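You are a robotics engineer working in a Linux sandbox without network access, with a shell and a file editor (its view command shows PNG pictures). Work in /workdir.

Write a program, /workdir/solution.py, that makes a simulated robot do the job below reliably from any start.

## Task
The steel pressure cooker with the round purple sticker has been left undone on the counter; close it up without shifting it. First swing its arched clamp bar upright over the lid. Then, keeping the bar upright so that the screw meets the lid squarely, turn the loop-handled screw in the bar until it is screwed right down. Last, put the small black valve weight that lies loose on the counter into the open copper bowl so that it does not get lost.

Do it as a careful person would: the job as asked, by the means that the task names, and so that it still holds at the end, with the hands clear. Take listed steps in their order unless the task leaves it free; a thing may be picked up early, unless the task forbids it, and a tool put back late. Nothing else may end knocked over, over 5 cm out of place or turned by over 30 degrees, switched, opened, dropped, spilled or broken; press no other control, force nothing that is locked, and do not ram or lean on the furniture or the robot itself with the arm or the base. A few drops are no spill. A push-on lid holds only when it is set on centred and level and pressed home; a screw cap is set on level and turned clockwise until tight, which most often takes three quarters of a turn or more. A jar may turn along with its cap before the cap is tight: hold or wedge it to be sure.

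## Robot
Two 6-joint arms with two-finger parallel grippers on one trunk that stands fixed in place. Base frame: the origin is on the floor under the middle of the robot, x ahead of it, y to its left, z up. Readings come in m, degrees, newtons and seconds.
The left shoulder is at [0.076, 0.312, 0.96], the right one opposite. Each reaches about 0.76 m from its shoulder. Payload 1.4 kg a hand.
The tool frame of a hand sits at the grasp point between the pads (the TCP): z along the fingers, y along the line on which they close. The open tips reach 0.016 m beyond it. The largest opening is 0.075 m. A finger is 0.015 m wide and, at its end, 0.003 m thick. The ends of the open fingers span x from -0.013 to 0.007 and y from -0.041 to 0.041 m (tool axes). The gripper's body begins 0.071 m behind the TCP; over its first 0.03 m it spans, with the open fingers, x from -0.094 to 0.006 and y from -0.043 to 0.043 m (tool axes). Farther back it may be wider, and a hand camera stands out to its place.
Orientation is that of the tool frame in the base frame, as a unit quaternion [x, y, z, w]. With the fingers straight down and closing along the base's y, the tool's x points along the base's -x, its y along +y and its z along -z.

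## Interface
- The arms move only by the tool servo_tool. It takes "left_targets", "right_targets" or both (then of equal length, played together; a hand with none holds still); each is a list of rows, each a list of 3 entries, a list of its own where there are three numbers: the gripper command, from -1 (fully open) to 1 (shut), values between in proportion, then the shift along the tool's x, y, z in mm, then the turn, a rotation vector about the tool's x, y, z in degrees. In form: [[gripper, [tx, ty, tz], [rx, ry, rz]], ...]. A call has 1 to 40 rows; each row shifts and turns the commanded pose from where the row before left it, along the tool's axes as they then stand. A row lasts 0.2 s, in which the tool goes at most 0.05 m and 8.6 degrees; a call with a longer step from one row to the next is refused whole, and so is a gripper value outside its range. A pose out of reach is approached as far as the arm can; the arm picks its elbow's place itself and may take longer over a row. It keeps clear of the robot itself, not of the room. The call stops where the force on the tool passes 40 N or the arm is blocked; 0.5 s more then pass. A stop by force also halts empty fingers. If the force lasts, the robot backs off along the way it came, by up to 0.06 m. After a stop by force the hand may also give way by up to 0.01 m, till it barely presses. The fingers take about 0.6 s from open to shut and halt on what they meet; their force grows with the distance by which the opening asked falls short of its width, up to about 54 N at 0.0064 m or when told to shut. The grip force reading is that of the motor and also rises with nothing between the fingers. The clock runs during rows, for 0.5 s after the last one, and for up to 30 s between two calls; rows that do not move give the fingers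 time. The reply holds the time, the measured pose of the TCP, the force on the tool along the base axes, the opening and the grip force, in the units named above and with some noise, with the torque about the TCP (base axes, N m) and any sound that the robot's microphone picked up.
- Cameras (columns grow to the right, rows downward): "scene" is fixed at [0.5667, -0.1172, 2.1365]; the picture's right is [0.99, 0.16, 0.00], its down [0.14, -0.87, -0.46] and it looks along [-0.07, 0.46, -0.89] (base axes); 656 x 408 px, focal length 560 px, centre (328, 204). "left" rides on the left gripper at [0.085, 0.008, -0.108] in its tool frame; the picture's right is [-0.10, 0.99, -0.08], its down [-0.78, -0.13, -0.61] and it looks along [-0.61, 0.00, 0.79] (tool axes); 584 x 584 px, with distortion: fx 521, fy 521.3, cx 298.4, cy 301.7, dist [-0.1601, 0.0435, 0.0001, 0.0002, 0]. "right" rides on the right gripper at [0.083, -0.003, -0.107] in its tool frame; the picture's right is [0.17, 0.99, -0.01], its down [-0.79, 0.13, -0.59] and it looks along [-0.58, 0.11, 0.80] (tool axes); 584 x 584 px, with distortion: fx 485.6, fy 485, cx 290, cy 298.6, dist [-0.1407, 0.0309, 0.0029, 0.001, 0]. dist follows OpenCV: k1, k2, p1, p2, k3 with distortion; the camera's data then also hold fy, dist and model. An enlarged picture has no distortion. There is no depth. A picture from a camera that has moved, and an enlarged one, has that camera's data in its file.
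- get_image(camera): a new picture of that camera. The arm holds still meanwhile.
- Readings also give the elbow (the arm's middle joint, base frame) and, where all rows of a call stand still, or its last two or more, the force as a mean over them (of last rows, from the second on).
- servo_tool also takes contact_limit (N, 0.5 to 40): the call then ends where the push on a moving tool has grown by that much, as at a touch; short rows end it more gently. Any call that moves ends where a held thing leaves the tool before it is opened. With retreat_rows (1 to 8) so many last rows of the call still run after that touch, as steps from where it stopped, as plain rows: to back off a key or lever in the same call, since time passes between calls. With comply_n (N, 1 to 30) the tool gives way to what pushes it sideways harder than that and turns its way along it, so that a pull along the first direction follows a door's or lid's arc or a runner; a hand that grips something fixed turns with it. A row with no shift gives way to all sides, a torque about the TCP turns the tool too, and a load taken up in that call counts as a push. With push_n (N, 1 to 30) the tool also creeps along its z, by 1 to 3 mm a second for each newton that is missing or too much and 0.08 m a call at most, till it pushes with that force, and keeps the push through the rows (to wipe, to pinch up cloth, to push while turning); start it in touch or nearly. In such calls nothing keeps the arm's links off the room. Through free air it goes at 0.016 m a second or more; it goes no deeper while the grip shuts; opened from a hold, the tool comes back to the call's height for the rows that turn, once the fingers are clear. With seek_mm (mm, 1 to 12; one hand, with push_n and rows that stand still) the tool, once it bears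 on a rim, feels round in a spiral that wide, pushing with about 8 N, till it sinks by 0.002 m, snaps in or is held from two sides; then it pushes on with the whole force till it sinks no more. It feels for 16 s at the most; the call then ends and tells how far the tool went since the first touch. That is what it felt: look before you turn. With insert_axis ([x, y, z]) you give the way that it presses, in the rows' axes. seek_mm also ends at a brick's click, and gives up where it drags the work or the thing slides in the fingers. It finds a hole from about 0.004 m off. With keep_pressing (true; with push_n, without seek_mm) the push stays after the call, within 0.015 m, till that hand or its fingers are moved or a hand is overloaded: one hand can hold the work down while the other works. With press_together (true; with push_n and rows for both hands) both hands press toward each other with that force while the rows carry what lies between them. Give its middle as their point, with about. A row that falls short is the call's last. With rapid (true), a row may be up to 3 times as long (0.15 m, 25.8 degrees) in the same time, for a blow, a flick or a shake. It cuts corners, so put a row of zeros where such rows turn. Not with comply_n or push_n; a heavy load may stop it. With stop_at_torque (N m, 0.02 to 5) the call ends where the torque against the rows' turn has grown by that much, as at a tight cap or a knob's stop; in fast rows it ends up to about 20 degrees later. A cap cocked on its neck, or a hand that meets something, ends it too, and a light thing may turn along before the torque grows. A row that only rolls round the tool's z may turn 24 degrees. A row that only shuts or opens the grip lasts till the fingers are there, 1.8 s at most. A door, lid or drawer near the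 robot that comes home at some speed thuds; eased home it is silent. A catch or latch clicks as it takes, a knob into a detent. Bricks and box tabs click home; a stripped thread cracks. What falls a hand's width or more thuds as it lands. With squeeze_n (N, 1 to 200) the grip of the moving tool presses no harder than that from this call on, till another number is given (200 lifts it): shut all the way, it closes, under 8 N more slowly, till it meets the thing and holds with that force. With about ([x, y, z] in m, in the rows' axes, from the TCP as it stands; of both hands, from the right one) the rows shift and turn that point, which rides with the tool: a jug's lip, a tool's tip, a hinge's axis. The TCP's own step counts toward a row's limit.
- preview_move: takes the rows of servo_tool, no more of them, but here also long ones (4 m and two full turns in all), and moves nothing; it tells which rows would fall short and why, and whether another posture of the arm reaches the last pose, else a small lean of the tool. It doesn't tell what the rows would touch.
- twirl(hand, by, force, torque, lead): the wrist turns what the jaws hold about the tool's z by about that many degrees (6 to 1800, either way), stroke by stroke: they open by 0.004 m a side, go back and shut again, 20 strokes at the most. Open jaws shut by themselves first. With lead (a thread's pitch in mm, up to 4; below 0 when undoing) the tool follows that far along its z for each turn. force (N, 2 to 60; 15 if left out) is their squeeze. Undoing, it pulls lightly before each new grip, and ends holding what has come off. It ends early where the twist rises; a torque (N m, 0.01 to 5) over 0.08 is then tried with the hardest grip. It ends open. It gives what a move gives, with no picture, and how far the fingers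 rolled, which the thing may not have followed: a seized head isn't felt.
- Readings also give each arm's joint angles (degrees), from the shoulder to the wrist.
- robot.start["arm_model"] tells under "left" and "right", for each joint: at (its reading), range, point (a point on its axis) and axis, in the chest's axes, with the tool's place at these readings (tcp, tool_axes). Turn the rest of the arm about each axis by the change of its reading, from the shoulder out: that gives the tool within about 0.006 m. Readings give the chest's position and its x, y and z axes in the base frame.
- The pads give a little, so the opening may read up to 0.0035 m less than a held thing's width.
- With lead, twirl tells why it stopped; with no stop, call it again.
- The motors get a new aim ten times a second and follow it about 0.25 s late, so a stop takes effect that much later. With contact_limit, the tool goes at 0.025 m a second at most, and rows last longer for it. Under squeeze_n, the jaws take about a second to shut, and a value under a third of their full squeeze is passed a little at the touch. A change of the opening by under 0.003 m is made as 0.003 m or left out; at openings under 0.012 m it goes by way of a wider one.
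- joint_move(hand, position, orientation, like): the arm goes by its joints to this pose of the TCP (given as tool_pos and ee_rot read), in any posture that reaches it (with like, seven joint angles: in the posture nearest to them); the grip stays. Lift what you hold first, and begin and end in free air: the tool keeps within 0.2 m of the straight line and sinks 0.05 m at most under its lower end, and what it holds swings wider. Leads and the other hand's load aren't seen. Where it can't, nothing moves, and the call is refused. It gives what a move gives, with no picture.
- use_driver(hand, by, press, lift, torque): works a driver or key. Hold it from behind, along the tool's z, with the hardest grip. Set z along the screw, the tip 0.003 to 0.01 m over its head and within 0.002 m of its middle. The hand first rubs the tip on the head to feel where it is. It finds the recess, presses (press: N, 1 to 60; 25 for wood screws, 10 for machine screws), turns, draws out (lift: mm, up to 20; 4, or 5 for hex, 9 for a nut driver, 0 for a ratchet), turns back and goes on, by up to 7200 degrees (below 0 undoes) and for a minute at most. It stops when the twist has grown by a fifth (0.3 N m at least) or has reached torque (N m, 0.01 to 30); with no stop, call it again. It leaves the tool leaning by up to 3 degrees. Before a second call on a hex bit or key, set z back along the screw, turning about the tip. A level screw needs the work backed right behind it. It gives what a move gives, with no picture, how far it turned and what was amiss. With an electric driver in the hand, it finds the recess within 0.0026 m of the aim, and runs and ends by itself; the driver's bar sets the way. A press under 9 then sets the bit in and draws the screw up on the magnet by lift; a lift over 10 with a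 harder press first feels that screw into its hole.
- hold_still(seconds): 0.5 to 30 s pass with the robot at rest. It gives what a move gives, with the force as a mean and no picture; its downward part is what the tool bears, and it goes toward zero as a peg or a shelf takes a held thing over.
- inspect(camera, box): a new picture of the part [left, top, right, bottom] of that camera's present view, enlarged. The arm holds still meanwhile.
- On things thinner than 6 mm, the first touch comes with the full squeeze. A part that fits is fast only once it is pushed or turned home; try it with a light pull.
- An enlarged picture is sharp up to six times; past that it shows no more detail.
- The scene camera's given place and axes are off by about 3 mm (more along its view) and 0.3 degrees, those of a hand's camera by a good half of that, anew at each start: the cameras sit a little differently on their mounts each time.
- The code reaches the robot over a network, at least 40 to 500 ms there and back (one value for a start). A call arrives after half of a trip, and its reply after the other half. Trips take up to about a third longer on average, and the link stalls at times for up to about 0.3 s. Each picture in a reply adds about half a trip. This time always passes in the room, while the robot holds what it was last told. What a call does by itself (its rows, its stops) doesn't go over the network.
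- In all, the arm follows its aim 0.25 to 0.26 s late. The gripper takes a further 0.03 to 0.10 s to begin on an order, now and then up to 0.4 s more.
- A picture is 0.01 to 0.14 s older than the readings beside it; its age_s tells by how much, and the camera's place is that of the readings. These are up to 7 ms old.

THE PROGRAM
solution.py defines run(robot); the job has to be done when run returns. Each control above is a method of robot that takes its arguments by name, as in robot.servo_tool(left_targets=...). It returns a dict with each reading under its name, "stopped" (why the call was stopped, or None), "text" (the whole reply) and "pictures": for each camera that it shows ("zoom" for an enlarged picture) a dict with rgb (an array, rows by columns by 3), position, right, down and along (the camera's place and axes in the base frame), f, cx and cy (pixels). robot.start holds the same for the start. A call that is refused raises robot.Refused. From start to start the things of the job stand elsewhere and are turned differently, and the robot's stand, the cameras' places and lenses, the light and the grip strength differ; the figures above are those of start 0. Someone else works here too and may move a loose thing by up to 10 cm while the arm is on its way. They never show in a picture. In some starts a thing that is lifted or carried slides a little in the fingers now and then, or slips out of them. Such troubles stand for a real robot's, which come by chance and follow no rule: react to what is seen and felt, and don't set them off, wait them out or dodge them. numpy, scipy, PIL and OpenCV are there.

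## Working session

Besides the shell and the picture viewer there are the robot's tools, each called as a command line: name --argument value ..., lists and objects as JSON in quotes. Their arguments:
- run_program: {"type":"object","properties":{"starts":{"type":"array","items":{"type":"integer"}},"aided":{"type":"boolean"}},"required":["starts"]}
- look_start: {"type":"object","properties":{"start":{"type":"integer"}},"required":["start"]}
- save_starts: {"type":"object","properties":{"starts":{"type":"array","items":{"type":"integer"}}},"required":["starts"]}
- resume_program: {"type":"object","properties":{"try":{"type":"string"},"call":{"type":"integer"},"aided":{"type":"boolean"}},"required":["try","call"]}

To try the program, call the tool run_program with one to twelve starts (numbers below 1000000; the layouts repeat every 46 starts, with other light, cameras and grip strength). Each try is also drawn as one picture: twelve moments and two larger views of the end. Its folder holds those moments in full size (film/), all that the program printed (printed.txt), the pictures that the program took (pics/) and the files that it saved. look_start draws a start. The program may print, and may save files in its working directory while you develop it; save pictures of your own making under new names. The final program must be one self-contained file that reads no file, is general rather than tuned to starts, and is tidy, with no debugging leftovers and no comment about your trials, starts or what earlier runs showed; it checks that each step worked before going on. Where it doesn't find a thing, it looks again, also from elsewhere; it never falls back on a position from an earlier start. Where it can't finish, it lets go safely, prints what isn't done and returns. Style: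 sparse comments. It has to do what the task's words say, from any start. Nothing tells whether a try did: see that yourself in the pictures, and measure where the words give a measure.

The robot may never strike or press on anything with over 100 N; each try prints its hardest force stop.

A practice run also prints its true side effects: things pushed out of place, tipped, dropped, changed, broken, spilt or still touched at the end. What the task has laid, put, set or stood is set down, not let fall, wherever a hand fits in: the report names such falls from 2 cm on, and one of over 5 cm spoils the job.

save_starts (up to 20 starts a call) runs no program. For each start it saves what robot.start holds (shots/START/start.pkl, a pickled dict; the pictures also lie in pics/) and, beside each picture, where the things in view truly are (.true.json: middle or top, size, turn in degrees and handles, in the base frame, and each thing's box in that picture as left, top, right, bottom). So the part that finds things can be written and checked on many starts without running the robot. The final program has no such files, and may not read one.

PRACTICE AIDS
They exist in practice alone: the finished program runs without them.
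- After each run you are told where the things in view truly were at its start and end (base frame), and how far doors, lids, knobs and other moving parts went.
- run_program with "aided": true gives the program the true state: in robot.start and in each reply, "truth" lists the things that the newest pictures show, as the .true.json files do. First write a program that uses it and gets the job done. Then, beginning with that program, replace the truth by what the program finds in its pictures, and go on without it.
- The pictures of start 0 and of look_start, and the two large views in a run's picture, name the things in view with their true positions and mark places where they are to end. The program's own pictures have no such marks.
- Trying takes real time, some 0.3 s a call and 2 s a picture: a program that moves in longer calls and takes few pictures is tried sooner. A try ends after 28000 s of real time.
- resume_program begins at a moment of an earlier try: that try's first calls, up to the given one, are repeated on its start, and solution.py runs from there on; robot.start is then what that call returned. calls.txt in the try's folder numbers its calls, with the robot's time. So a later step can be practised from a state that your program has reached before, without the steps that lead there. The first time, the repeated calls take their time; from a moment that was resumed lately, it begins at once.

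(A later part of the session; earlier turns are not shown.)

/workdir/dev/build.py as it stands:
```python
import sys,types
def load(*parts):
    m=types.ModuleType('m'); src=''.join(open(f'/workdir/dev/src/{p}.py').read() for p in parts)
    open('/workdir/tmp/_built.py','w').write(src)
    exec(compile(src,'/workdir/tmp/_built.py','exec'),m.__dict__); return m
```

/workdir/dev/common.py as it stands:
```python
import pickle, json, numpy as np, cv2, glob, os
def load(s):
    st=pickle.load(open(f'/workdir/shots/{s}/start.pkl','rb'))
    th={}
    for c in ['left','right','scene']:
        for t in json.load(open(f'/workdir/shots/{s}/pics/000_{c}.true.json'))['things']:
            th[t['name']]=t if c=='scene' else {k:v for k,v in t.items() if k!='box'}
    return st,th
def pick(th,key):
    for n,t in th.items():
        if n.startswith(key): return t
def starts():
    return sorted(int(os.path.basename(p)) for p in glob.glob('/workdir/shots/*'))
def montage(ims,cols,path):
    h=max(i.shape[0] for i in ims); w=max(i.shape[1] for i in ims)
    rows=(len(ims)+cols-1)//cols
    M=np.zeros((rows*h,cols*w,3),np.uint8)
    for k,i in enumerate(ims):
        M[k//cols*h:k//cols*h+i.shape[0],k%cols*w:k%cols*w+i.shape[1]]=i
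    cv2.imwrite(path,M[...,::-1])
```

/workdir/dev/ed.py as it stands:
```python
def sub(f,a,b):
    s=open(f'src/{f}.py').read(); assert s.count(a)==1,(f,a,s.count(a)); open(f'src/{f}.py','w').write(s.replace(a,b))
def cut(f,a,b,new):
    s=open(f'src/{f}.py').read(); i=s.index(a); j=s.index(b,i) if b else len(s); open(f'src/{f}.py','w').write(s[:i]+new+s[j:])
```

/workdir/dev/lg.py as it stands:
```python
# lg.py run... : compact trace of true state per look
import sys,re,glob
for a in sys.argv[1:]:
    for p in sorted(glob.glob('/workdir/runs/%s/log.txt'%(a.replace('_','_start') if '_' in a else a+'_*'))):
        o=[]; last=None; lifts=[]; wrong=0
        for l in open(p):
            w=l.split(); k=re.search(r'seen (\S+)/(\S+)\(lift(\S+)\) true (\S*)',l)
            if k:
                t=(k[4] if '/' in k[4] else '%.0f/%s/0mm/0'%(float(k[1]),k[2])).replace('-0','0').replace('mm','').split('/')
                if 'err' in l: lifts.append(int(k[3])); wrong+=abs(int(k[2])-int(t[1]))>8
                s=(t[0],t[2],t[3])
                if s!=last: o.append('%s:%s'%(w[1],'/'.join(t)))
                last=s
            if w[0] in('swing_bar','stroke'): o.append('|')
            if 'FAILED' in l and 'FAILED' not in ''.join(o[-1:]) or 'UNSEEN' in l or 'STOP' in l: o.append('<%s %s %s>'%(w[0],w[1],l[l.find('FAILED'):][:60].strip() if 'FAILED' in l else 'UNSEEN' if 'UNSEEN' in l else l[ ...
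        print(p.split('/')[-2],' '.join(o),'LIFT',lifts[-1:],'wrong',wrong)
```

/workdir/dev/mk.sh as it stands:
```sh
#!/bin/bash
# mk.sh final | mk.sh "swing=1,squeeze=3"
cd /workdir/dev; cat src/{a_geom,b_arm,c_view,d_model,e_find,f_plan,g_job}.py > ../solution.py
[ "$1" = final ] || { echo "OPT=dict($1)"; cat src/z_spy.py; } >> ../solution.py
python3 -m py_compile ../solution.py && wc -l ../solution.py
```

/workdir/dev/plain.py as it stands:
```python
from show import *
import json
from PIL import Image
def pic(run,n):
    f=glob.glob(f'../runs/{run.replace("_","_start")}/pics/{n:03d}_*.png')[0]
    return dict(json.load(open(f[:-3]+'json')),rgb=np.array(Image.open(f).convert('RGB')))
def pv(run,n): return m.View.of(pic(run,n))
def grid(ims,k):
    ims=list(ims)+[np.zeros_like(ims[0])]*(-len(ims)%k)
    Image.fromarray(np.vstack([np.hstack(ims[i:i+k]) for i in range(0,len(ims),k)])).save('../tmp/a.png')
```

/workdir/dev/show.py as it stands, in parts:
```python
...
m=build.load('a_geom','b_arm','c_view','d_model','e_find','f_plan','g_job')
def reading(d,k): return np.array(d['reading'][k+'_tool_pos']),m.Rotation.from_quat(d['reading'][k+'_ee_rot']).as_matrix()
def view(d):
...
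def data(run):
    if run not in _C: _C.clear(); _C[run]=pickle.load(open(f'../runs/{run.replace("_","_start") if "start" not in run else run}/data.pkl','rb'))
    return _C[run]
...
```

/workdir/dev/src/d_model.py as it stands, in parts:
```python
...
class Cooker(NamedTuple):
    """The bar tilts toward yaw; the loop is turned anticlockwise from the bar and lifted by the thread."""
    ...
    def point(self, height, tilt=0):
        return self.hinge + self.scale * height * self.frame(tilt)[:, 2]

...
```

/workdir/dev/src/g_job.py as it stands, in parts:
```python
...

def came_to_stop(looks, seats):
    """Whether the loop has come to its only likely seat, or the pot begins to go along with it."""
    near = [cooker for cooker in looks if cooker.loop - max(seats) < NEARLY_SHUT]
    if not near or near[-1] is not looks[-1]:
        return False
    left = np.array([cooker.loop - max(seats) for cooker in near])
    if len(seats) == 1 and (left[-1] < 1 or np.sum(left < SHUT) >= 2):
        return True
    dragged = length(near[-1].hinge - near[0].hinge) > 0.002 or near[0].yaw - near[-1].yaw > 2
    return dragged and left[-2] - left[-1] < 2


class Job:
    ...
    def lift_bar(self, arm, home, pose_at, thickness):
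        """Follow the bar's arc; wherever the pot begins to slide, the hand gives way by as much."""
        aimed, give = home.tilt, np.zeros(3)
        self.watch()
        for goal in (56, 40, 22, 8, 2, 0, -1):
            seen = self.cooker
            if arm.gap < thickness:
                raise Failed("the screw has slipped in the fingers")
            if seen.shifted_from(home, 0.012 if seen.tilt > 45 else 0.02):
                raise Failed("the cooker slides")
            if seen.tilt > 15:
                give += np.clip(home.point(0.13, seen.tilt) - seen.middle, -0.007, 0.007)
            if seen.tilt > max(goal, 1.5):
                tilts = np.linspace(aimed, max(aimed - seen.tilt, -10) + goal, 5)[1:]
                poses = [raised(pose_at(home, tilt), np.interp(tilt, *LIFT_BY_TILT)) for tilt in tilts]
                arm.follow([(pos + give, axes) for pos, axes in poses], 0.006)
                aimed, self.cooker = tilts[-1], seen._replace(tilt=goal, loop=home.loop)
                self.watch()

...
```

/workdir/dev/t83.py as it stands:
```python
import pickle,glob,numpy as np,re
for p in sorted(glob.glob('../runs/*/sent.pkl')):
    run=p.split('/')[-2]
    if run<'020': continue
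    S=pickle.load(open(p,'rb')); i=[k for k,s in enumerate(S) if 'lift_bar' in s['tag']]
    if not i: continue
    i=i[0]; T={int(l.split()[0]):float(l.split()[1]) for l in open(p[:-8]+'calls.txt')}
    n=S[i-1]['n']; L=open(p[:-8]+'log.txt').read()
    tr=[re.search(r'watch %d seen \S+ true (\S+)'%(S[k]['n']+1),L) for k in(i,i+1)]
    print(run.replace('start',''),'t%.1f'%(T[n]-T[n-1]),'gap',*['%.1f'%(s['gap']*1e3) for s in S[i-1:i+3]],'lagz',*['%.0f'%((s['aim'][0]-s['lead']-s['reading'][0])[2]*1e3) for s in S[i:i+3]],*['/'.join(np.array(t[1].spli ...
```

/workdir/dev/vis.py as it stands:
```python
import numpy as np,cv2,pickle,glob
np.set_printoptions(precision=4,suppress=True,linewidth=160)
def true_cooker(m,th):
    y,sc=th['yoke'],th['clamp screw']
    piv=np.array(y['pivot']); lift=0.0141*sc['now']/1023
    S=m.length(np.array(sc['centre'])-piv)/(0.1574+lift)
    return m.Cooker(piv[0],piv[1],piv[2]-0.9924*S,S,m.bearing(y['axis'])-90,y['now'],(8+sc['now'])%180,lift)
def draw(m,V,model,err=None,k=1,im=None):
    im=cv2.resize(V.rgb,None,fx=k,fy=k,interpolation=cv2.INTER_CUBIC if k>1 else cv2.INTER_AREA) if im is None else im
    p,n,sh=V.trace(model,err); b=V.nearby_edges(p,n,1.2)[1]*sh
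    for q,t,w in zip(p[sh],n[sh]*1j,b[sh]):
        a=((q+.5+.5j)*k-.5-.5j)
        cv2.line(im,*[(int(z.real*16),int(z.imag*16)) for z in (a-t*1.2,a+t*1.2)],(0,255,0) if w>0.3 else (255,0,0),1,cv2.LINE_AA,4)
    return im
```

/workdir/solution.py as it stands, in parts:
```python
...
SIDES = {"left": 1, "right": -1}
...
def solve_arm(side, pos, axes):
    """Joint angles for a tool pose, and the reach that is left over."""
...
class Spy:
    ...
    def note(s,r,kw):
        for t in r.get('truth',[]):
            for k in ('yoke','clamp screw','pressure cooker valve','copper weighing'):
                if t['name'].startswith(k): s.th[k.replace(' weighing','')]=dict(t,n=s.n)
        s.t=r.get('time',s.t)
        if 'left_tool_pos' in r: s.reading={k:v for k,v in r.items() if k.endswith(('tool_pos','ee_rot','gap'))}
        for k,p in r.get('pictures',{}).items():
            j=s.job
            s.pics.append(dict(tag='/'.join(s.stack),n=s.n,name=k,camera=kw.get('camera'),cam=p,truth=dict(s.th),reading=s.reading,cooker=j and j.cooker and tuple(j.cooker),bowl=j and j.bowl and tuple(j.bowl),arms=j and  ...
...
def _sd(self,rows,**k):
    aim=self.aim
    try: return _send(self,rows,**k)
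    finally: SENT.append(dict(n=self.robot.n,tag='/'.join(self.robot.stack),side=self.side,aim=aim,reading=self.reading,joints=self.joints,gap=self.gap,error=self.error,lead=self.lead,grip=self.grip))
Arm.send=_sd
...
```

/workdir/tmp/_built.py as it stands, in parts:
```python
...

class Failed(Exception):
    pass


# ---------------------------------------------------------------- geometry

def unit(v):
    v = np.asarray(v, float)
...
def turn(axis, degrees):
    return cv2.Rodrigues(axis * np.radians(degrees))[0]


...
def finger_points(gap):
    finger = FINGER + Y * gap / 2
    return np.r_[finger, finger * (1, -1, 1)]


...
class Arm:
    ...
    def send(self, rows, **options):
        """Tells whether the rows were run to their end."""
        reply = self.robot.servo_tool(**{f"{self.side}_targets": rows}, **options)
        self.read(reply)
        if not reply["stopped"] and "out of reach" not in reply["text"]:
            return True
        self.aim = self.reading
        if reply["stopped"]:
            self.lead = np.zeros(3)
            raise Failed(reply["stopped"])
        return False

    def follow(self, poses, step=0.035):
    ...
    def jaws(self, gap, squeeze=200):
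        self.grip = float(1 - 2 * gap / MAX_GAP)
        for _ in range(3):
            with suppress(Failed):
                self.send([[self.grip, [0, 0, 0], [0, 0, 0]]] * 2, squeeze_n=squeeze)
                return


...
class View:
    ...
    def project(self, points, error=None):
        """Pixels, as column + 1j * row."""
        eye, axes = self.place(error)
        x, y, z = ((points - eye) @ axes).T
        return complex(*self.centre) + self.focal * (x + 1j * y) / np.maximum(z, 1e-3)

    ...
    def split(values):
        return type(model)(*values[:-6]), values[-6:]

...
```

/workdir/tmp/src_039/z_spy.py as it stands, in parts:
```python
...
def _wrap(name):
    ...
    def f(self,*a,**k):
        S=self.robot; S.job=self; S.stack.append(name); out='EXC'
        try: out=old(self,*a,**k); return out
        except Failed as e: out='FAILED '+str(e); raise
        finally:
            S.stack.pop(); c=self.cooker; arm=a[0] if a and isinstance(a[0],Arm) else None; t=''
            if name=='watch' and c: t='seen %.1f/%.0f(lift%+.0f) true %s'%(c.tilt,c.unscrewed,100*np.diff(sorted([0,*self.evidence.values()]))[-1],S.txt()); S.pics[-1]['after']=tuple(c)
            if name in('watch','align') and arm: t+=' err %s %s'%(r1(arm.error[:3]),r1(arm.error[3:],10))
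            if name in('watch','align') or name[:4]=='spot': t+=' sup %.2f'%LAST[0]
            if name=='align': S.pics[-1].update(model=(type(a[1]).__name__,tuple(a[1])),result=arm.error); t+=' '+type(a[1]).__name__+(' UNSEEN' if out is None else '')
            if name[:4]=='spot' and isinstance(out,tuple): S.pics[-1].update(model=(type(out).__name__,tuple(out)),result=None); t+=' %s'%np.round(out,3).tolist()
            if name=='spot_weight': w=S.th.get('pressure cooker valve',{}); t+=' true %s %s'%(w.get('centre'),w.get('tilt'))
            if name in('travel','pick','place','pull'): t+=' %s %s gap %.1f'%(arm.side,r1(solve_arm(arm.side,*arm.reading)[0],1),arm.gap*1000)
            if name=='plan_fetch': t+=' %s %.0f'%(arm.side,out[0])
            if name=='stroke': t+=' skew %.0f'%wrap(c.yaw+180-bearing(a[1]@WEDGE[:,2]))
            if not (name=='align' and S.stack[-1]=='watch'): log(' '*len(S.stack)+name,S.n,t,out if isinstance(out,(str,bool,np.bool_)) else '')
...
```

```bash
cd /workdir/dev; cat > probe.py <<'E'
def run(robot):
    s=robot.start
    for side in ('left','right'):
        if s[side+'_finger_gap']<0.05:
            robot.get_image(camera=side)
            print([s[side+'_'+k] for k in ('finger_gap','gripper_force','contact_force','joint angles')])
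E
cp probe.py ../solution.py; python3 - <<'E'
from ed import *
sub('z_spy',"s.t=r.get('time',s.t)","s.t=r.get('time',s.t); s.force={k:r.get(k+'_gripper_force') for k in SIDES}")
sub('z_spy',"lead=self.lead,grip=self.grip","lead=self.lead,grip=self.grip,force=self.robot.force[self.side]")
E
python3 - <<'E'
import pickle,numpy as np
from show import m
for r in ('045_start64','045_start30','036_start30'):
    S=pickle.load(open(f'../runs/{r}/sent.pkl','rb')); i=[k for k,s in enumerate(S) if 'lift_bar' in s['tag']][0]
    for s in S[i-4:i+3]:
        print(r,s['n'],'lead',np.round(s['lead']*1e3),'aim-read',np.round((s['aim'][0]-s['reading'][0])*1e3),'joint lag',np.round(m.solve_arm(s['side'],*s['aim'])[0]-m.solve_arm(s['side'],*s['reading'])[0],1))
E
```

```text
045_start64 21 lead [ 2. -1. -5.] aim-read [ 4.  1. -2.] joint lag [-0.4  0.5 -0.5  0.  -0.6 -0.1]
045_start64 22 lead [ 3.  1. -3.] aim-read [ 2. -1. -1.] joint lag [-0.2  0.3 -0.4  0.1 -0.5 -0.1]
045_start64 23 lead [ 2. -0. -1.] aim-read [ 1. -1.  0.] joint lag [-0.1  0.1 -0.3  0.3 -0.4 -0.1]
045_start64 24 lead [ 1. -1. -0.] aim-read [ 1.  0. -0.] joint lag [-0.1  0.  -0.2  0.2  0.1  0.8]
045_start64 26 lead [ 1. -1. -0.] aim-read [ 8.  7. 27.] joint lag [-0.9 -1.5 -0.7 -1.7  0.5  0.2]
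045_start64 28 lead [ 1. -1. -0.] aim-read [ 8. 13. 12.] joint lag [-1.  -0.8 -0.4 -0.1  1.2  0.2]
045_start64 30 lead [0. 0. 0.] aim-read [8. 6. 3.] joint lag [-1.6  1.1 -3.8  3.7 -2.1  3.5]
045_start30 23 lead [ 3. -2. -2.] aim-read [ 3. -2. -5.] joint lag [-0.2  1.1 -0.7 -0.1 -0.4  0.2]
045_start30 24 lead [ 3. -2. -5.] aim-read [ 3. -2. -4.] joint lag [-0.2  1.1 -0.7 -0.4 -0.4  0.2]
045_start30 26 lead [ 3. -2. -4.] aim-read [ 4. -2. -3.] joint lag [-0.3  0.7 -0.9  0.6 -0.9  0.4]
045_start30 27 lead [ 4. -2. -3.] aim-read [ 1. -3. -5.] joint lag [-0.1  0.5 -0.2  0.4 -1.   0.5]
045_start30 29 lead [ 4. -2. -3.] aim-read [ 1.  7. 16.] joint lag [-0.4 -1.1 -0.7 -0.3  0.5  1.4]
045_start30 31 lead [ 4. -2. -3.] aim-read [ 3. 13.  8.] joint lag [-0.9 -0.9 -0.4  1.   1.2  1.1]
045_start30 33 lead [ 4. -2. -3.] aim-read [ 3. 12. -2.] joint lag [-0.8 -0.4 -0.2  1.9  1.   0.6]
036_start30 23 lead [ 4. -2. -3.] aim-read [ 4. -2. -4.] joint lag [-0.2  0.9 -1.   0.5 -0.1  0.1]
036_start30 25 lead [ 4. -2. -4.] aim-read [ 4. -4. -5.] joint lag [-0.   1.1 -1.3  0.9 -0.3  0.3]
036_start30 26 lead [ 4. -4. -5.] aim-read [ 3. -4. -6.] joint lag [ 0.1  1.1 -1.2  0.9 -0.1  0.1]
036_start30 27 lead [ 3. -4. -6.] aim-read [ 2. -4. -6.] joint lag [ 0.1  1.  -0.8  0.4 -0.2  0. ]
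036_start30 29 lead [ 3. -4. -6.] aim-read [1. 1. 2.] joint lag [-0.2 -0.4 -0.4  0.9  0.4  2.8]
036_start30 31 lead [ 3. -4. -6.] aim-read [ 2.  4. -2.] joint lag [-0.4 -0.4 -0.3  1.9  0.6  2.5]
036_start30 33 lead [ 3. -4. -6.] aim-read [ 2.  4. -7.] joint lag [-0.4 -0.1 -0.3  2.5  0.5  1.8]
```

resume_program --try "045_start64" --call 26

```text
start 64: the program ran to its end; ended at 65 s after 1 calls; force stops 0; side effects: cooker c yoke is still touched; cooker c screw spindle is still touched; cooker c clamp screw is still touched; picture: runs/046_start64/film.png
truly, at the start (base frame, m): yoke of the sixth steel pressure cooker from the l middle [0.58, -0.083, 0.958], turned to 70.0 degrees (shut 0.0, open 70.0); clamp screw of the sixth steel pressure cooker fro middle [0.521, -0.124, 0.985], turned to 1023.1 degrees (shut 0.0, open 1080.0); pressure cooker valve weight middle [0.605, 0.178, 0.851], turned -61.0 degrees; copper weighing bowl middle [0.764, 0.245, 0.866], turned -144.0 degrees; clamp spindle of the sixth steel pressure cooker f middle [0.56, -0.098, 0.968], slid to 0.0134 (shut 0.0, open 0.016); gift card middle [0.504, 0.639, 0.843], turned -6.0 degrees; steel pressure cooker middle [0.646, -0.038, 0.908], turned -55.0 degrees; coin middle [0.682, 0.526, 0.844], turned -86.0 degrees; pressure cooker lid middle [0.646, -0.038, 0.993], turned -55.0 degrees; coin middle [0.719, 0.533, 0.844], turned -86.0 degrees; right stock cupboard door middle [0.524, -0.268, 0.476], turned to 0.0 degrees (shut 0.0, open 108.0); ink pad middle [0.85, -0.334, 0.85], turned -86.0 degrees; left stock cupboard door middle [0.492, 0.152, 0.476], turned to 0.0 degrees (shut 0.0, open 108.0)
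truly, at the end (base frame, m): yoke of the sixth steel pressure cooker from the l middle [0.585, -0.088, 0.964], turned to 66.1 degrees (shut 0.0, open 70.0); clamp screw of the sixth steel pressure cooker fro middle [0.53, -0.131, 0.995], turned to 998.4 degrees (shut 0.0, open 1080.0); pressure cooker valve weight middle [0.605, 0.178, 0.851], turned -61.0 degrees; copper weighing bowl middle [0.764, 0.245, 0.866], turned -144.0 degrees; clamp spindle of the sixth steel pressure cooker f middle [0.566, -0.103, 0.975], slid to 0.013 (shut 0.0, open 0.016); pressure cooker lid middle [0.646, -0.039, 0.993], turned -52.0 degrees; steel pressure cooker middle [0.646, -0.04, 0.908], turned -52.0 degrees; ink pad middle [0.85, -0.334, 0.85], turned -86.0 degrees; red polishing bar middle [0.944, -0.042, 0.856], turned -86.0 degrees
truly, parts that move: yoke of the sixth steel pressure cooker from the l turns from 0 (shut) to 70 (open) degrees: 70 at the start, 66.1 to 70 on the way, 66.1 at the end; clamp screw of the sixth steel pressure cooker fro turns from 0 (shut) to 1080 (open) degrees: 1023.1 at the start, 998.4 to 1023.1 on the way, 998.4 at the end; clamp spindle of the sixth steel pressure cooker f slides from 0 (shut) to 16 (open) mm: 13.4 at the start, 13 to 13.4 on the way, 13 at the end; right stock cupboard door turns from 0 (shut) to 108 (open) degrees: 0 at the start, 0 to 0 on the way, 0 at the end; left stock cupboard door turns from 0 (shut) to 108 (open) degrees: 0 at the start, 0 to 0 on the way, 0 at the end
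[0.0088, 6.3, [-2.1, -1.5, -4.2], [48.0, 41.9, 0.0, 91.7, -36.9, 112.8, -54.2]]
```

resume_program --try "045_start30" --call 29

```text
start 30: the program ran to its end; ended at 67 s after 1 calls; force stops 0; side effects: cooker c screw spindle is still touched; cooker c clamp screw is still touched; picture: runs/047_start30/film.png
truly, at the start (base frame, m): yoke of the sixth steel pressure cooker from the l middle [0.614, -0.031, 1.081], turned to 70.0 degrees (shut 0.0, open 70.0); clamp screw of the sixth steel pressure cooker fro middle [0.566, -0.096, 1.111], turned to 1023.1 degrees (shut 0.0, open 1080.0); pressure cooker valve weight middle [0.514, 0.208, 0.961], turned 94.0 degrees; copper weighing bowl middle [0.718, 0.385, 0.977], turned 43.0 degrees; left stock cupboard door middle [0.493, 0.23, 0.539], turned to 0.0 degrees (shut 0.0, open 108.0); right stock cupboard door middle [0.541, -0.241, 0.539], turned to 0.0 degrees (shut 0.0, open 108.0); clamp spindle of the sixth steel pressure cooker f middle [0.597, -0.054, 1.092], slid to 0.015 (shut 0.0, open 0.017)
truly, at the end (base frame, m): yoke of the sixth steel pressure cooker from the l middle [0.62, -0.031, 1.092], turned to 62.8 degrees (shut 0.0, open 70.0); clamp screw of the sixth steel pressure cooker fro middle [0.578, -0.094, 1.132], turned to 1010.0 degrees (shut 0.0, open 1080.0); pressure cooker valve weight middle [0.514, 0.208, 0.961], turned 94.0 degrees; copper weighing bowl middle [0.718, 0.385, 0.977], turned 43.0 degrees; clamp spindle of the sixth steel pressure cooker f middle [0.605, -0.053, 1.106], slid to 0.0148 (shut 0.0, open 0.017); pressure cooker lid middle [0.667, 0.04, 1.12], turned -34.0 degrees; steel pressure cooker middle [0.667, 0.04,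 1.025], turned -34.0 degrees; ink pad middle [0.848, -0.323, 0.959], turned -73.0 degrees; red polishing bar middle [0.999, 0.004, 0.966], turned -85.0 degrees
truly, parts that move: yoke of the sixth steel pressure cooker from the l turns from 0 (shut) to 70 (open) degrees: 70 at the start, 62.8 to 70 on the way, 62.8 at the end; clamp screw of the sixth steel pressure cooker fro turns from 0 (shut) to 1080 (open) degrees: 1023.1 at the start, 1010 to 1023.1 on the way, 1010 at the end; left stock cupboard door turns from 0 (shut) to 108 (open) degrees: 0 at the start, 0 to 0 on the way, 0 at the end; right stock cupboard door turns from 0 (shut) to 108 (open) degrees: 0 at the start, 0 to 0 on the way, 0 at the end; clamp spindle of the sixth steel pressure cooker f slides from 0 (shut) to 17 (open) mm: 15 at the start, 14.8 to 15 on the way, 14.8 at the end
[0.0112, 8.1, [0.1, -0.7, -2.5], [41.8, 34.5, 0.0, 90.4, -52.6, 104.8, -58.9]]
```

```bash
cd /workdir/dev; python3 - <<'E'
from plain import *
ims=[]
for r,r2,n in (('045_64','046_64',20),('045_30','047_30',25)):
    d=[d for d in data(r) if d['n']==n][0]; V=view(d); ims.append(cv2.resize(draw(m,V,m.Cooker(*d['model'][1]),d['result'],2)[:560,130:690],(420,420),interpolation=cv2.INTER_AREA))
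    f=sorted(glob.glob(f'../runs/{r2.replace("_","_start")}/pics/*_left.png'))[-1]
    ims.append(cv2.resize(np.array(Image.open(f).convert('RGB'))[50:450,100:500],(420,420)))
    d=[d for d in data(r) if d['n']>n][0]; ims.append(cv2.resize(np.asarray(d['cam']['rgb'],np.uint8)[:,124:532],(420,420)))
grid(ims,3)
E
```

```text
(no output)
```

View /workdir/tmp/a.png

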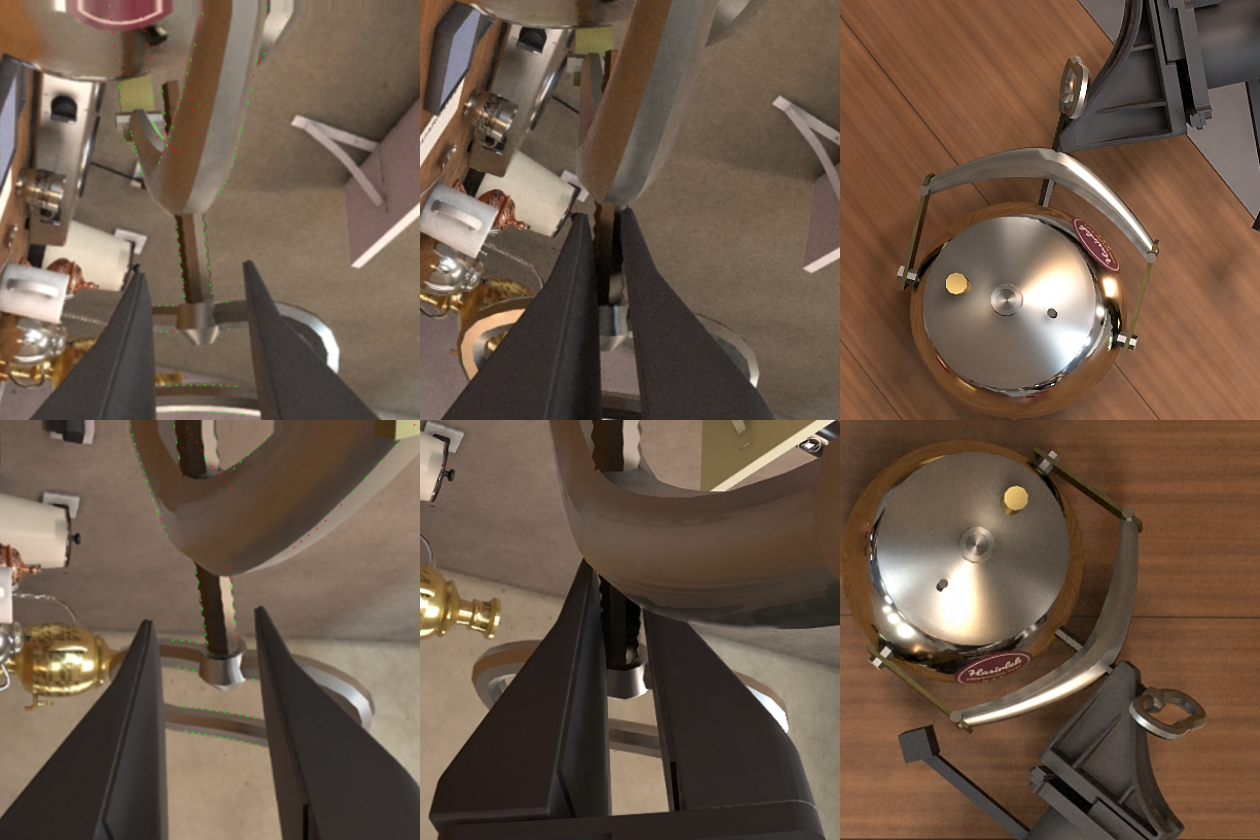

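```bash
cd /workdir/dev; ./mk.sh "attempts=3,noweight=1"
```

```text
1640 ../solution.py
```

run_program --starts '[1088,76,70]' --aided true

```text
start 1088: the program ran to its end; ended at 359 s after 197 calls; force stops 0; side effects: none; picture: runs/048_start1088/film.png
truly, at the start (base frame, m): yoke of the sixth steel pressure cooker from the l middle [0.614, -0.031, 1.081], turned to 70.0 degrees (shut 0.0, open 70.0); clamp screw of the sixth steel pressure cooker fro middle [0.566, -0.096, 1.111], turned to 1023.1 degrees (shut 0.0, open 1080.0); pressure cooker valve weight middle [0.514, 0.208, 0.961], turned 94.0 degrees; copper weighing bowl middle [0.718, 0.385, 0.977], turned 43.0 degrees; left stock cupboard door middle [0.493, 0.23, 0.539], turned to 0.0 degrees (shut 0.0, open 108.0); right stock cupboard door middle [0.541, -0.241, 0.539], turned to 0.0 degrees (shut 0.0, open 108.0); clamp spindle of the sixth steel pressure cooker f middle [0.597, -0.054, 1.092], slid to 0.015 (shut 0.0, open 0.017)
truly, at the end (base frame, m): yoke of the sixth steel pressure cooker from the l middle [0.663, 0.039, 1.144], turned to 0.0 degrees (shut 0.0, open 70.0); clamp screw of the sixth steel pressure cooker fro middle [0.663, 0.039, 1.215], turned to -0.0 degrees (shut 0.0, open 1080.0); pressure cooker valve weight middle [0.514, 0.208, 0.961], turned 94.0 degrees; copper weighing bowl middle [0.718, 0.385, 0.977], turned 43.0 degrees; clamp spindle of the sixth steel pressure cooker f middle [0.663, 0.039, 1.159], slid to -0.0 (shut 0.0, open 0.017); pressure cooker lid middle [0.663, 0.039, 1.12], turned -40.0 degrees
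truly, parts that move: yoke of the sixth steel pressure cooker from the l turns from 0 (shut) to 70 (open) degrees: 70 at the start, -0 to 70 on the way, 0 at the end; clamp screw of the sixth steel pressure cooker fro turns from 0 (shut) to 1080 (open) degrees: 1023.1 at the start, -0 to 1023.1 on the way, -0 at the end; left stock cupboard door turns from 0 (shut) to 108 (open) degrees: 0 at the start, 0 to 0 on the way, 0 at the end; right stock cupboard door turns from 0 (shut) to 108 (open) degrees: 0 at the start, 0 to 0 on the way, 0 at the end; clamp spindle of the sixth steel pressure cooker f slides from 0 (shut) to 17 (open) mm: 15 at the start, 0 to 15 on the way, -0 at the end
Not done as asked: the cooker is closed, but the valve weight slipped and fell into the bowl.
END 0/0/4mm/-4 cpu 91

start 76: the program ran to its end; ended at 435 s after 245 calls; force stops 0; side effects: none; picture: runs/048_start76/film.png
truly, at the start (base frame, m): yoke of the sixth steel pressure cooker from the l middle [0.614, -0.031, 1.081], turned to 70.0 degrees (shut 0.0, open 70.0); clamp screw of the sixth steel pressure cooker fro middle [0.566, -0.096, 1.111], turned to 1023.1 degrees (shut 0.0, open 1080.0); pressure cooker valve weight middle [0.514, 0.208, 0.961], turned 94.0 degrees; copper weighing bowl middle [0.718, 0.385, 0.977], turned 43.0 degrees; left stock cupboard door middle [0.493, 0.23, 0.539], turned to 0.0 degrees (shut 0.0, open 108.0); right stock cupboard door middle [0.541, -0.241, 0.539], turned to 0.0 degrees (shut 0.0, open 108.0); clamp spindle of the sixth steel pressure cooker f middle [0.597, -0.054, 1.092], slid to 0.015 (shut 0.0, open 0.017)
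truly, at the end (base frame, m): yoke of the sixth steel pressure cooker from the l middle [0.662, 0.038, 1.144], turned to 0.0 degrees (shut 0.0, open 70.0); clamp screw of the sixth steel pressure cooker fro middle [0.662, 0.038, 1.215], turned to -0.0 degrees (shut 0.0, open 1080.0); pressure cooker valve weight middle [0.514, 0.208, 0.961], turned 94.0 degrees; copper weighing bowl middle [0.718, 0.385, 0.977], turned 43.0 degrees; clamp spindle of the sixth steel pressure cooker f middle [0.662, 0.038, 1.159], slid to -0.0 (shut 0.0, open 0.017); pressure cooker lid middle [0.663, 0.039, 1.12], turned -34.0 degrees
truly, parts that move: yoke of the sixth steel pressure cooker from the l turns from 0 (shut) to 70 (open) degrees: 70 at the start, -0 to 70 on the way, 0 at the end; clamp screw of the sixth steel pressure cooker fro turns from 0 (shut) to 1080 (open) degrees: 1023.1 at the start, -0 to 1023.1 on the way, -0 at the end; left stock cupboard door turns from 0 (shut) to 108 (open) degrees: 0 at the start, 0 to 0 on the way, 0 at the end; right stock cupboard door turns from 0 (shut) to 108 (open) degrees: 0 at the start, 0 to 0 on the way, 0 at the end; clamp spindle of the sixth steel pressure cooker f slides from 0 (shut) to 17 (open) mm: 15 at the start, -0 to 15 on the way, -0 at the end
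Trouble: stopped in row 6 (left hand): the held thing left the tool; the commanded pose is now the measured one
Trouble: stopped in row 5 (left hand): the held thing left the tool; the commanded pose is now the measured one
Not done as asked: the cooker is closed, but the valve weight slipped and fell into the bowl.
END 0/0/6mm/2 cpu 101

start 70: the program ran to its end; ended at 356 s after 202 calls; force stops 0; side effects: none; picture: runs/048_start70/film.png
truly, at the start (base frame, m): yoke of the sixth steel pressure cooker from the l middle [0.616, 0.096, 1.08], turned to 70.0 degrees (shut 0.0, open 70.0); clamp screw of the sixth steel pressure cooker fro middle [0.545, 0.136, 1.11], turned to 1023.1 degrees (shut 0.0, open 1080.0); pressure cooker valve weight middle [0.65, 0.2, 0.959], turned -79.0 degrees; copper weighing bowl middle [0.768, 0.436, 0.975], turned -86.0 degrees; clamp spindle of the sixth steel pressure cooker f middle [0.591, 0.11, 1.09], slid to 0.0151 (shut 0.0, open 0.018); right stock cupboard door middle [0.564, -0.212, 0.535], turned to 0.0 degrees (shut 0.0, open 108.0); left stock cupboard door middle [0.509, 0.261, 0.535], turned to 0.0 degrees (shut 0.0, open 108.0)
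truly, at the end (base frame, m): yoke of the sixth steel pressure cooker from the l middle [0.696, 0.053, 1.143], turned to 0.0 degrees (shut 0.0, open 70.0); clamp screw of the sixth steel pressure cooker fro middle [0.696, 0.053, 1.215], turned to 0.0 degrees (shut 0.0, open 1080.0); pressure cooker valve weight middle [0.65, 0.2, 0.959], turned -79.0 degrees; copper weighing bowl middle [0.768, 0.436, 0.975], turned -86.0 degrees
truly, parts that move: yoke of the sixth steel pressure cooker from the l turns from 0 (shut) to 70 (open) degrees: 70 at the start, -0 to 70 on the way, 0 at the end; clamp screw of the sixth steel pressure cooker fro turns from 0 (shut) to 1080 (open) degrees: 1023.1 at the start, -0 to 1023.1 on the way, 0 at the end; clamp spindle of the sixth steel pressure cooker f slides from 0 (shut) to 18 (open) mm: 15.1 at the start, 0 to 15.1 on the way, -0 at the end; right stock cupboard door turns from 0 (shut) to 108 (open) degrees: 0 at the start, 0 to 0 on the way, 0 at the end; left stock cupboard door turns from 0 (shut) to 108 (open) degrees: 0 at the start, 0 to 0 on the way, 0 at the end; counter kettle bail turns from 0 (shut) to 70 (open) degrees: 0 at the start, 0 to 0 on the way, 0 at the end
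Not done as asked: the cooker is closed, but the valve weight slipped and fell into the bowl.
END 0/0/2mm/-1 cpu 96
```

```bash
cd /workdir/dev; python3 t83.py | grep ^048; python3 lg.py 048 | sed 's/<[a-z_]* [0-9]* FAILED[^>]*>//g;s/topped in row[^>]*//g' | cut -c1-700; python3 - <<'E'
import pickle,numpy as np
from show import m
for r in ('048_start76','048_start1088','026_start76'):
    S=pickle.load(open(f'../runs/{r}/sent.pkl','rb'))
    print(r,*['%d:%.1f/%s'%(s['n'],s['gap']*1e3,s.get('force')) for s in S if s['grip']==1 and 'swing' in s['tag']])
E
grep -h "err \[" ../runs/048_start76/log.txt | head -9 | cut -c1-110;  grep -h "err \[" ../runs/026_start76/log.txt | head -3 | cut -c1-110
```

```text
048_1088 t2.8 gap 9.1 9.0 9.1 9.1 lagz 12 7 1 58/1mm 40/1mm
048_70 t5.4 gap 17.2 16.9 16.8 16.7 lagz 14 8 2 59/1mm 40/1mm
048_76 t2.9 gap 12.2 12.5 12.9 9.7 lagz 23 14 11 63/1mm 40/1mm
048_start1088 15:70/1023/0/0 26:70/1013/1/0 28:58/1011/1/1 30:40/1010/1/0 32:21/1010/2/-2 34:6/1010/4/-4 36:1/1010/5/-4 | | 63:0/960/5/-4 | | 107:1/599/5/-4 118:0/509/4/-4 | 129:0/419/5/-4 | 162:0/145/4/-4 | | <STOP 0 TIP [2, 9, 0]> LIFT [100] wrong 2
048_start70 14:70/1023/0/0 25:70/1023/0/1 27:59/1018/1/0 29:40/1014/1/0 31:24/1009/1/0 33:8/1006/1/0 35:5/1005/1/0 37:4/1004/1/0 43:3/997/1/0 | <STOP 0 TIP [3, -10, 0]> 63:0/920/1/0 | 98:0/718/2/0 | | | | 193:0/0/2/-1 | LIFT [98] wrong 5
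048_start76 15:70/1023/0/0 27:70/1007/1/1 29:63/1006/1/1 31:40/1006/1/0 <STOP 32 >  |  47:70/1006/1/-1 57:70/995/3/3 <STOP 58 >  |  83:70/984/4/4 85:63/984/5/5 87:40/982/4/5 89:14/982/6/4 91:8/982/6/3 93:2/982/6/3 95:0/982/6/3 | <STOP 0 TIP [3, 9, 0]> | <STOP 0 TIP [2, 7, 0]> | | | <STOP 0 TIP [2, 7, 0]> | <STOP 0 TIP [4, 8, 0]> 235:0/0/6/2 | LIFT [99] wrong 4
048_start76 26:12.2/5.8 28:12.5/8.0 30:12.9/5.6 32:9.7/9.2 56:14.1/4.3 58:11.3/0.0 82:14.1/3.5 84:12.7/6.7 86:12.0/3.9 88:9.0/6.0 90:9.4/8.3 92:9.4/8.7 94:9.4/8.5
048_start1088 25:9.1/20.3 27:9.0/20.4 29:9.1/20.2 31:9.1/19.9 33:9.0/20.4 35:9.0/20.1
026_start76 26:9.0/None 28:9.0/None 30:9.0/None 32:9.0/None 34:9.0/None 36:9.0/None 38:9.0/None
  watch 15 seen 71.2/843(lift+16) true 70/1023/0mm/0 err [16, -9, -15] [40, 30, -8] sup 0.42 
  align 21  err [13, -5, -19] [44, 30, 2] sup 0.44 Cooker 
  align 24  err [13, -7, -19] [42, 29, 3] sup 0.50 Cooker 
  watch 47 seen 70.7/825(lift+20) true 70/1006/1mm/-1 err [15, -6, -13] [37, 28, -6] sup 0.52 
  align 52  err [10, 1, -17] [40, 26, -4] sup 0.53 Cooker 
  align 54  err [11, 0, -18] [37, 25, 1] sup 0.53 Cooker 
  watch 73 seen 72.4/812(lift+24) true 70/992/3mm/3 err [10, 3, -17] [41, 54, -10] sup 0.36 
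  align 78  err [6, 10, -20] [44, 55, -12] sup 0.32 Cooker 
  align 80  err [10, 2, -21] [49, 55, -10] sup 0.24 Cooker 
  watch 15 seen 71.0/843(lift+18) true 70/1023/0mm/0 err [14, -8, -16] [36, 28, 0] sup 0.38 
  align 21  err [15, -10, -17] [38, 28, 1] sup 0.42 Cooker 
  align 24  err [15, -10, -17] [39, 27, -1] sup 0.50 Cooker 
```

```bash
cd /workdir/dev; cat > t87.py <<'E'
from plain import *
ims=[]
for a in sys.argv[1:]:
    r,n=a.split(':'); d=[d for d in data(r) if d['n']>=int(n) and 'lift_bar' in d['tag']][0]; V=view(d); c=m.Cooker(*d['after'])
    p=V.project(c.point(0.14,c.tilt)); x,y=int(p.real),int(p.imag); h=60; k=320/2/h
    im=cv2.resize(np.pad(V.rgb,((h,h),(h,h),(0,0)))[y:y+2*h,x:x+2*h],(320,320),interpolation=cv2.INTER_CUBIC)
    im=np.uint8(255*(im/255)**0.7)
    side=[s for s in m.SIDES if d['arms'][s][2]<0.03][0]; e,_,g=d['arms'][side]; P,R=reading(d,side); P=P+e[:3]; R=m.turn(e[3:],1)@R
    for q in V.project(P+m.finger_points(g)@R.T): cv2.circle(im,(int((q.real-x+h)*k),int((q.imag-y+h)*k)),1,(0,255,0),-1)
    cv2.putText(im,'%s gap %.1f'%(a,g*1e3),(2,14),0,.5,(255,255,0)); ims.append(im)
grid(ims,4)
E
python3 t87.py 048_76:27 048_76:57 048_76:83 026_76:1 048_1088:1 036_30:1 045_30:1 045_64:1 045_64:57 020_46:1 025_64:1 021_40:1
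```

```text
(no output)
```

View /workdir/tmp/a.png

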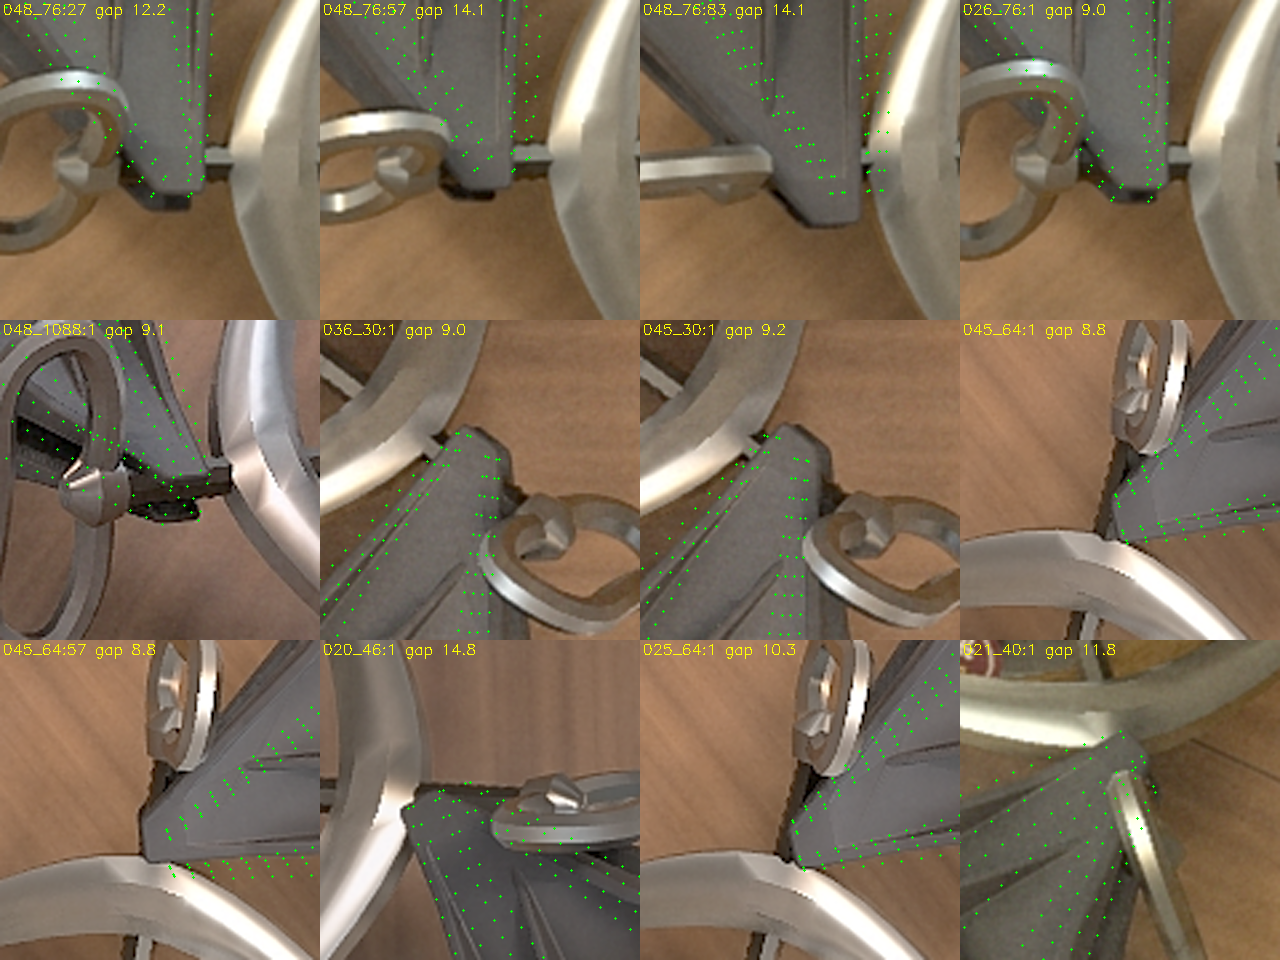

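```bash
cd /workdir/dev; python3 - <<'E'
from ed import *
sub('a_geom','''class Failed(Exception):
    pass
''','''class Failed(Exception):
    pass


class Slipped(Failed):
    pass
''')
sub('b_arm','''            raise Failed(reply["stopped"])''','''            raise (Slipped if "left the tool" in reply["stopped"] else Failed)(reply["stopped"])''')
sub('g_job','''def came_to_stop(''','''def lead_screw(arm, poses, thickness):
    """If the screw merely settles between the fingers on the way, they pinch it anew and go on."""
    try:
        arm.follow(poses, 0.006)
    except Slipped:
        arm.jaws(0, squeeze=5)
        if arm.gap > thickness:
            arm.follow(poses[-1:], 0.006)
    if arm.gap <= thickness:
        raise Failed("the screw has slipped from the fingers")


def came_to_stop(''')
sub('g_job','''            if arm.gap < thickness:
                raise Failed("the screw has slipped in the fingers")
''','')
sub('g_job','arm.follow([(pos + give, axes) for pos, axes in poses], 0.006)','lead_screw(arm, [(pos + give, axes) for pos, axes in poses], thickness)')
E
./mk.sh "attempts=3,swing=1,noweight=1,closed=1"
```

```text
1654 ../solution.py
```

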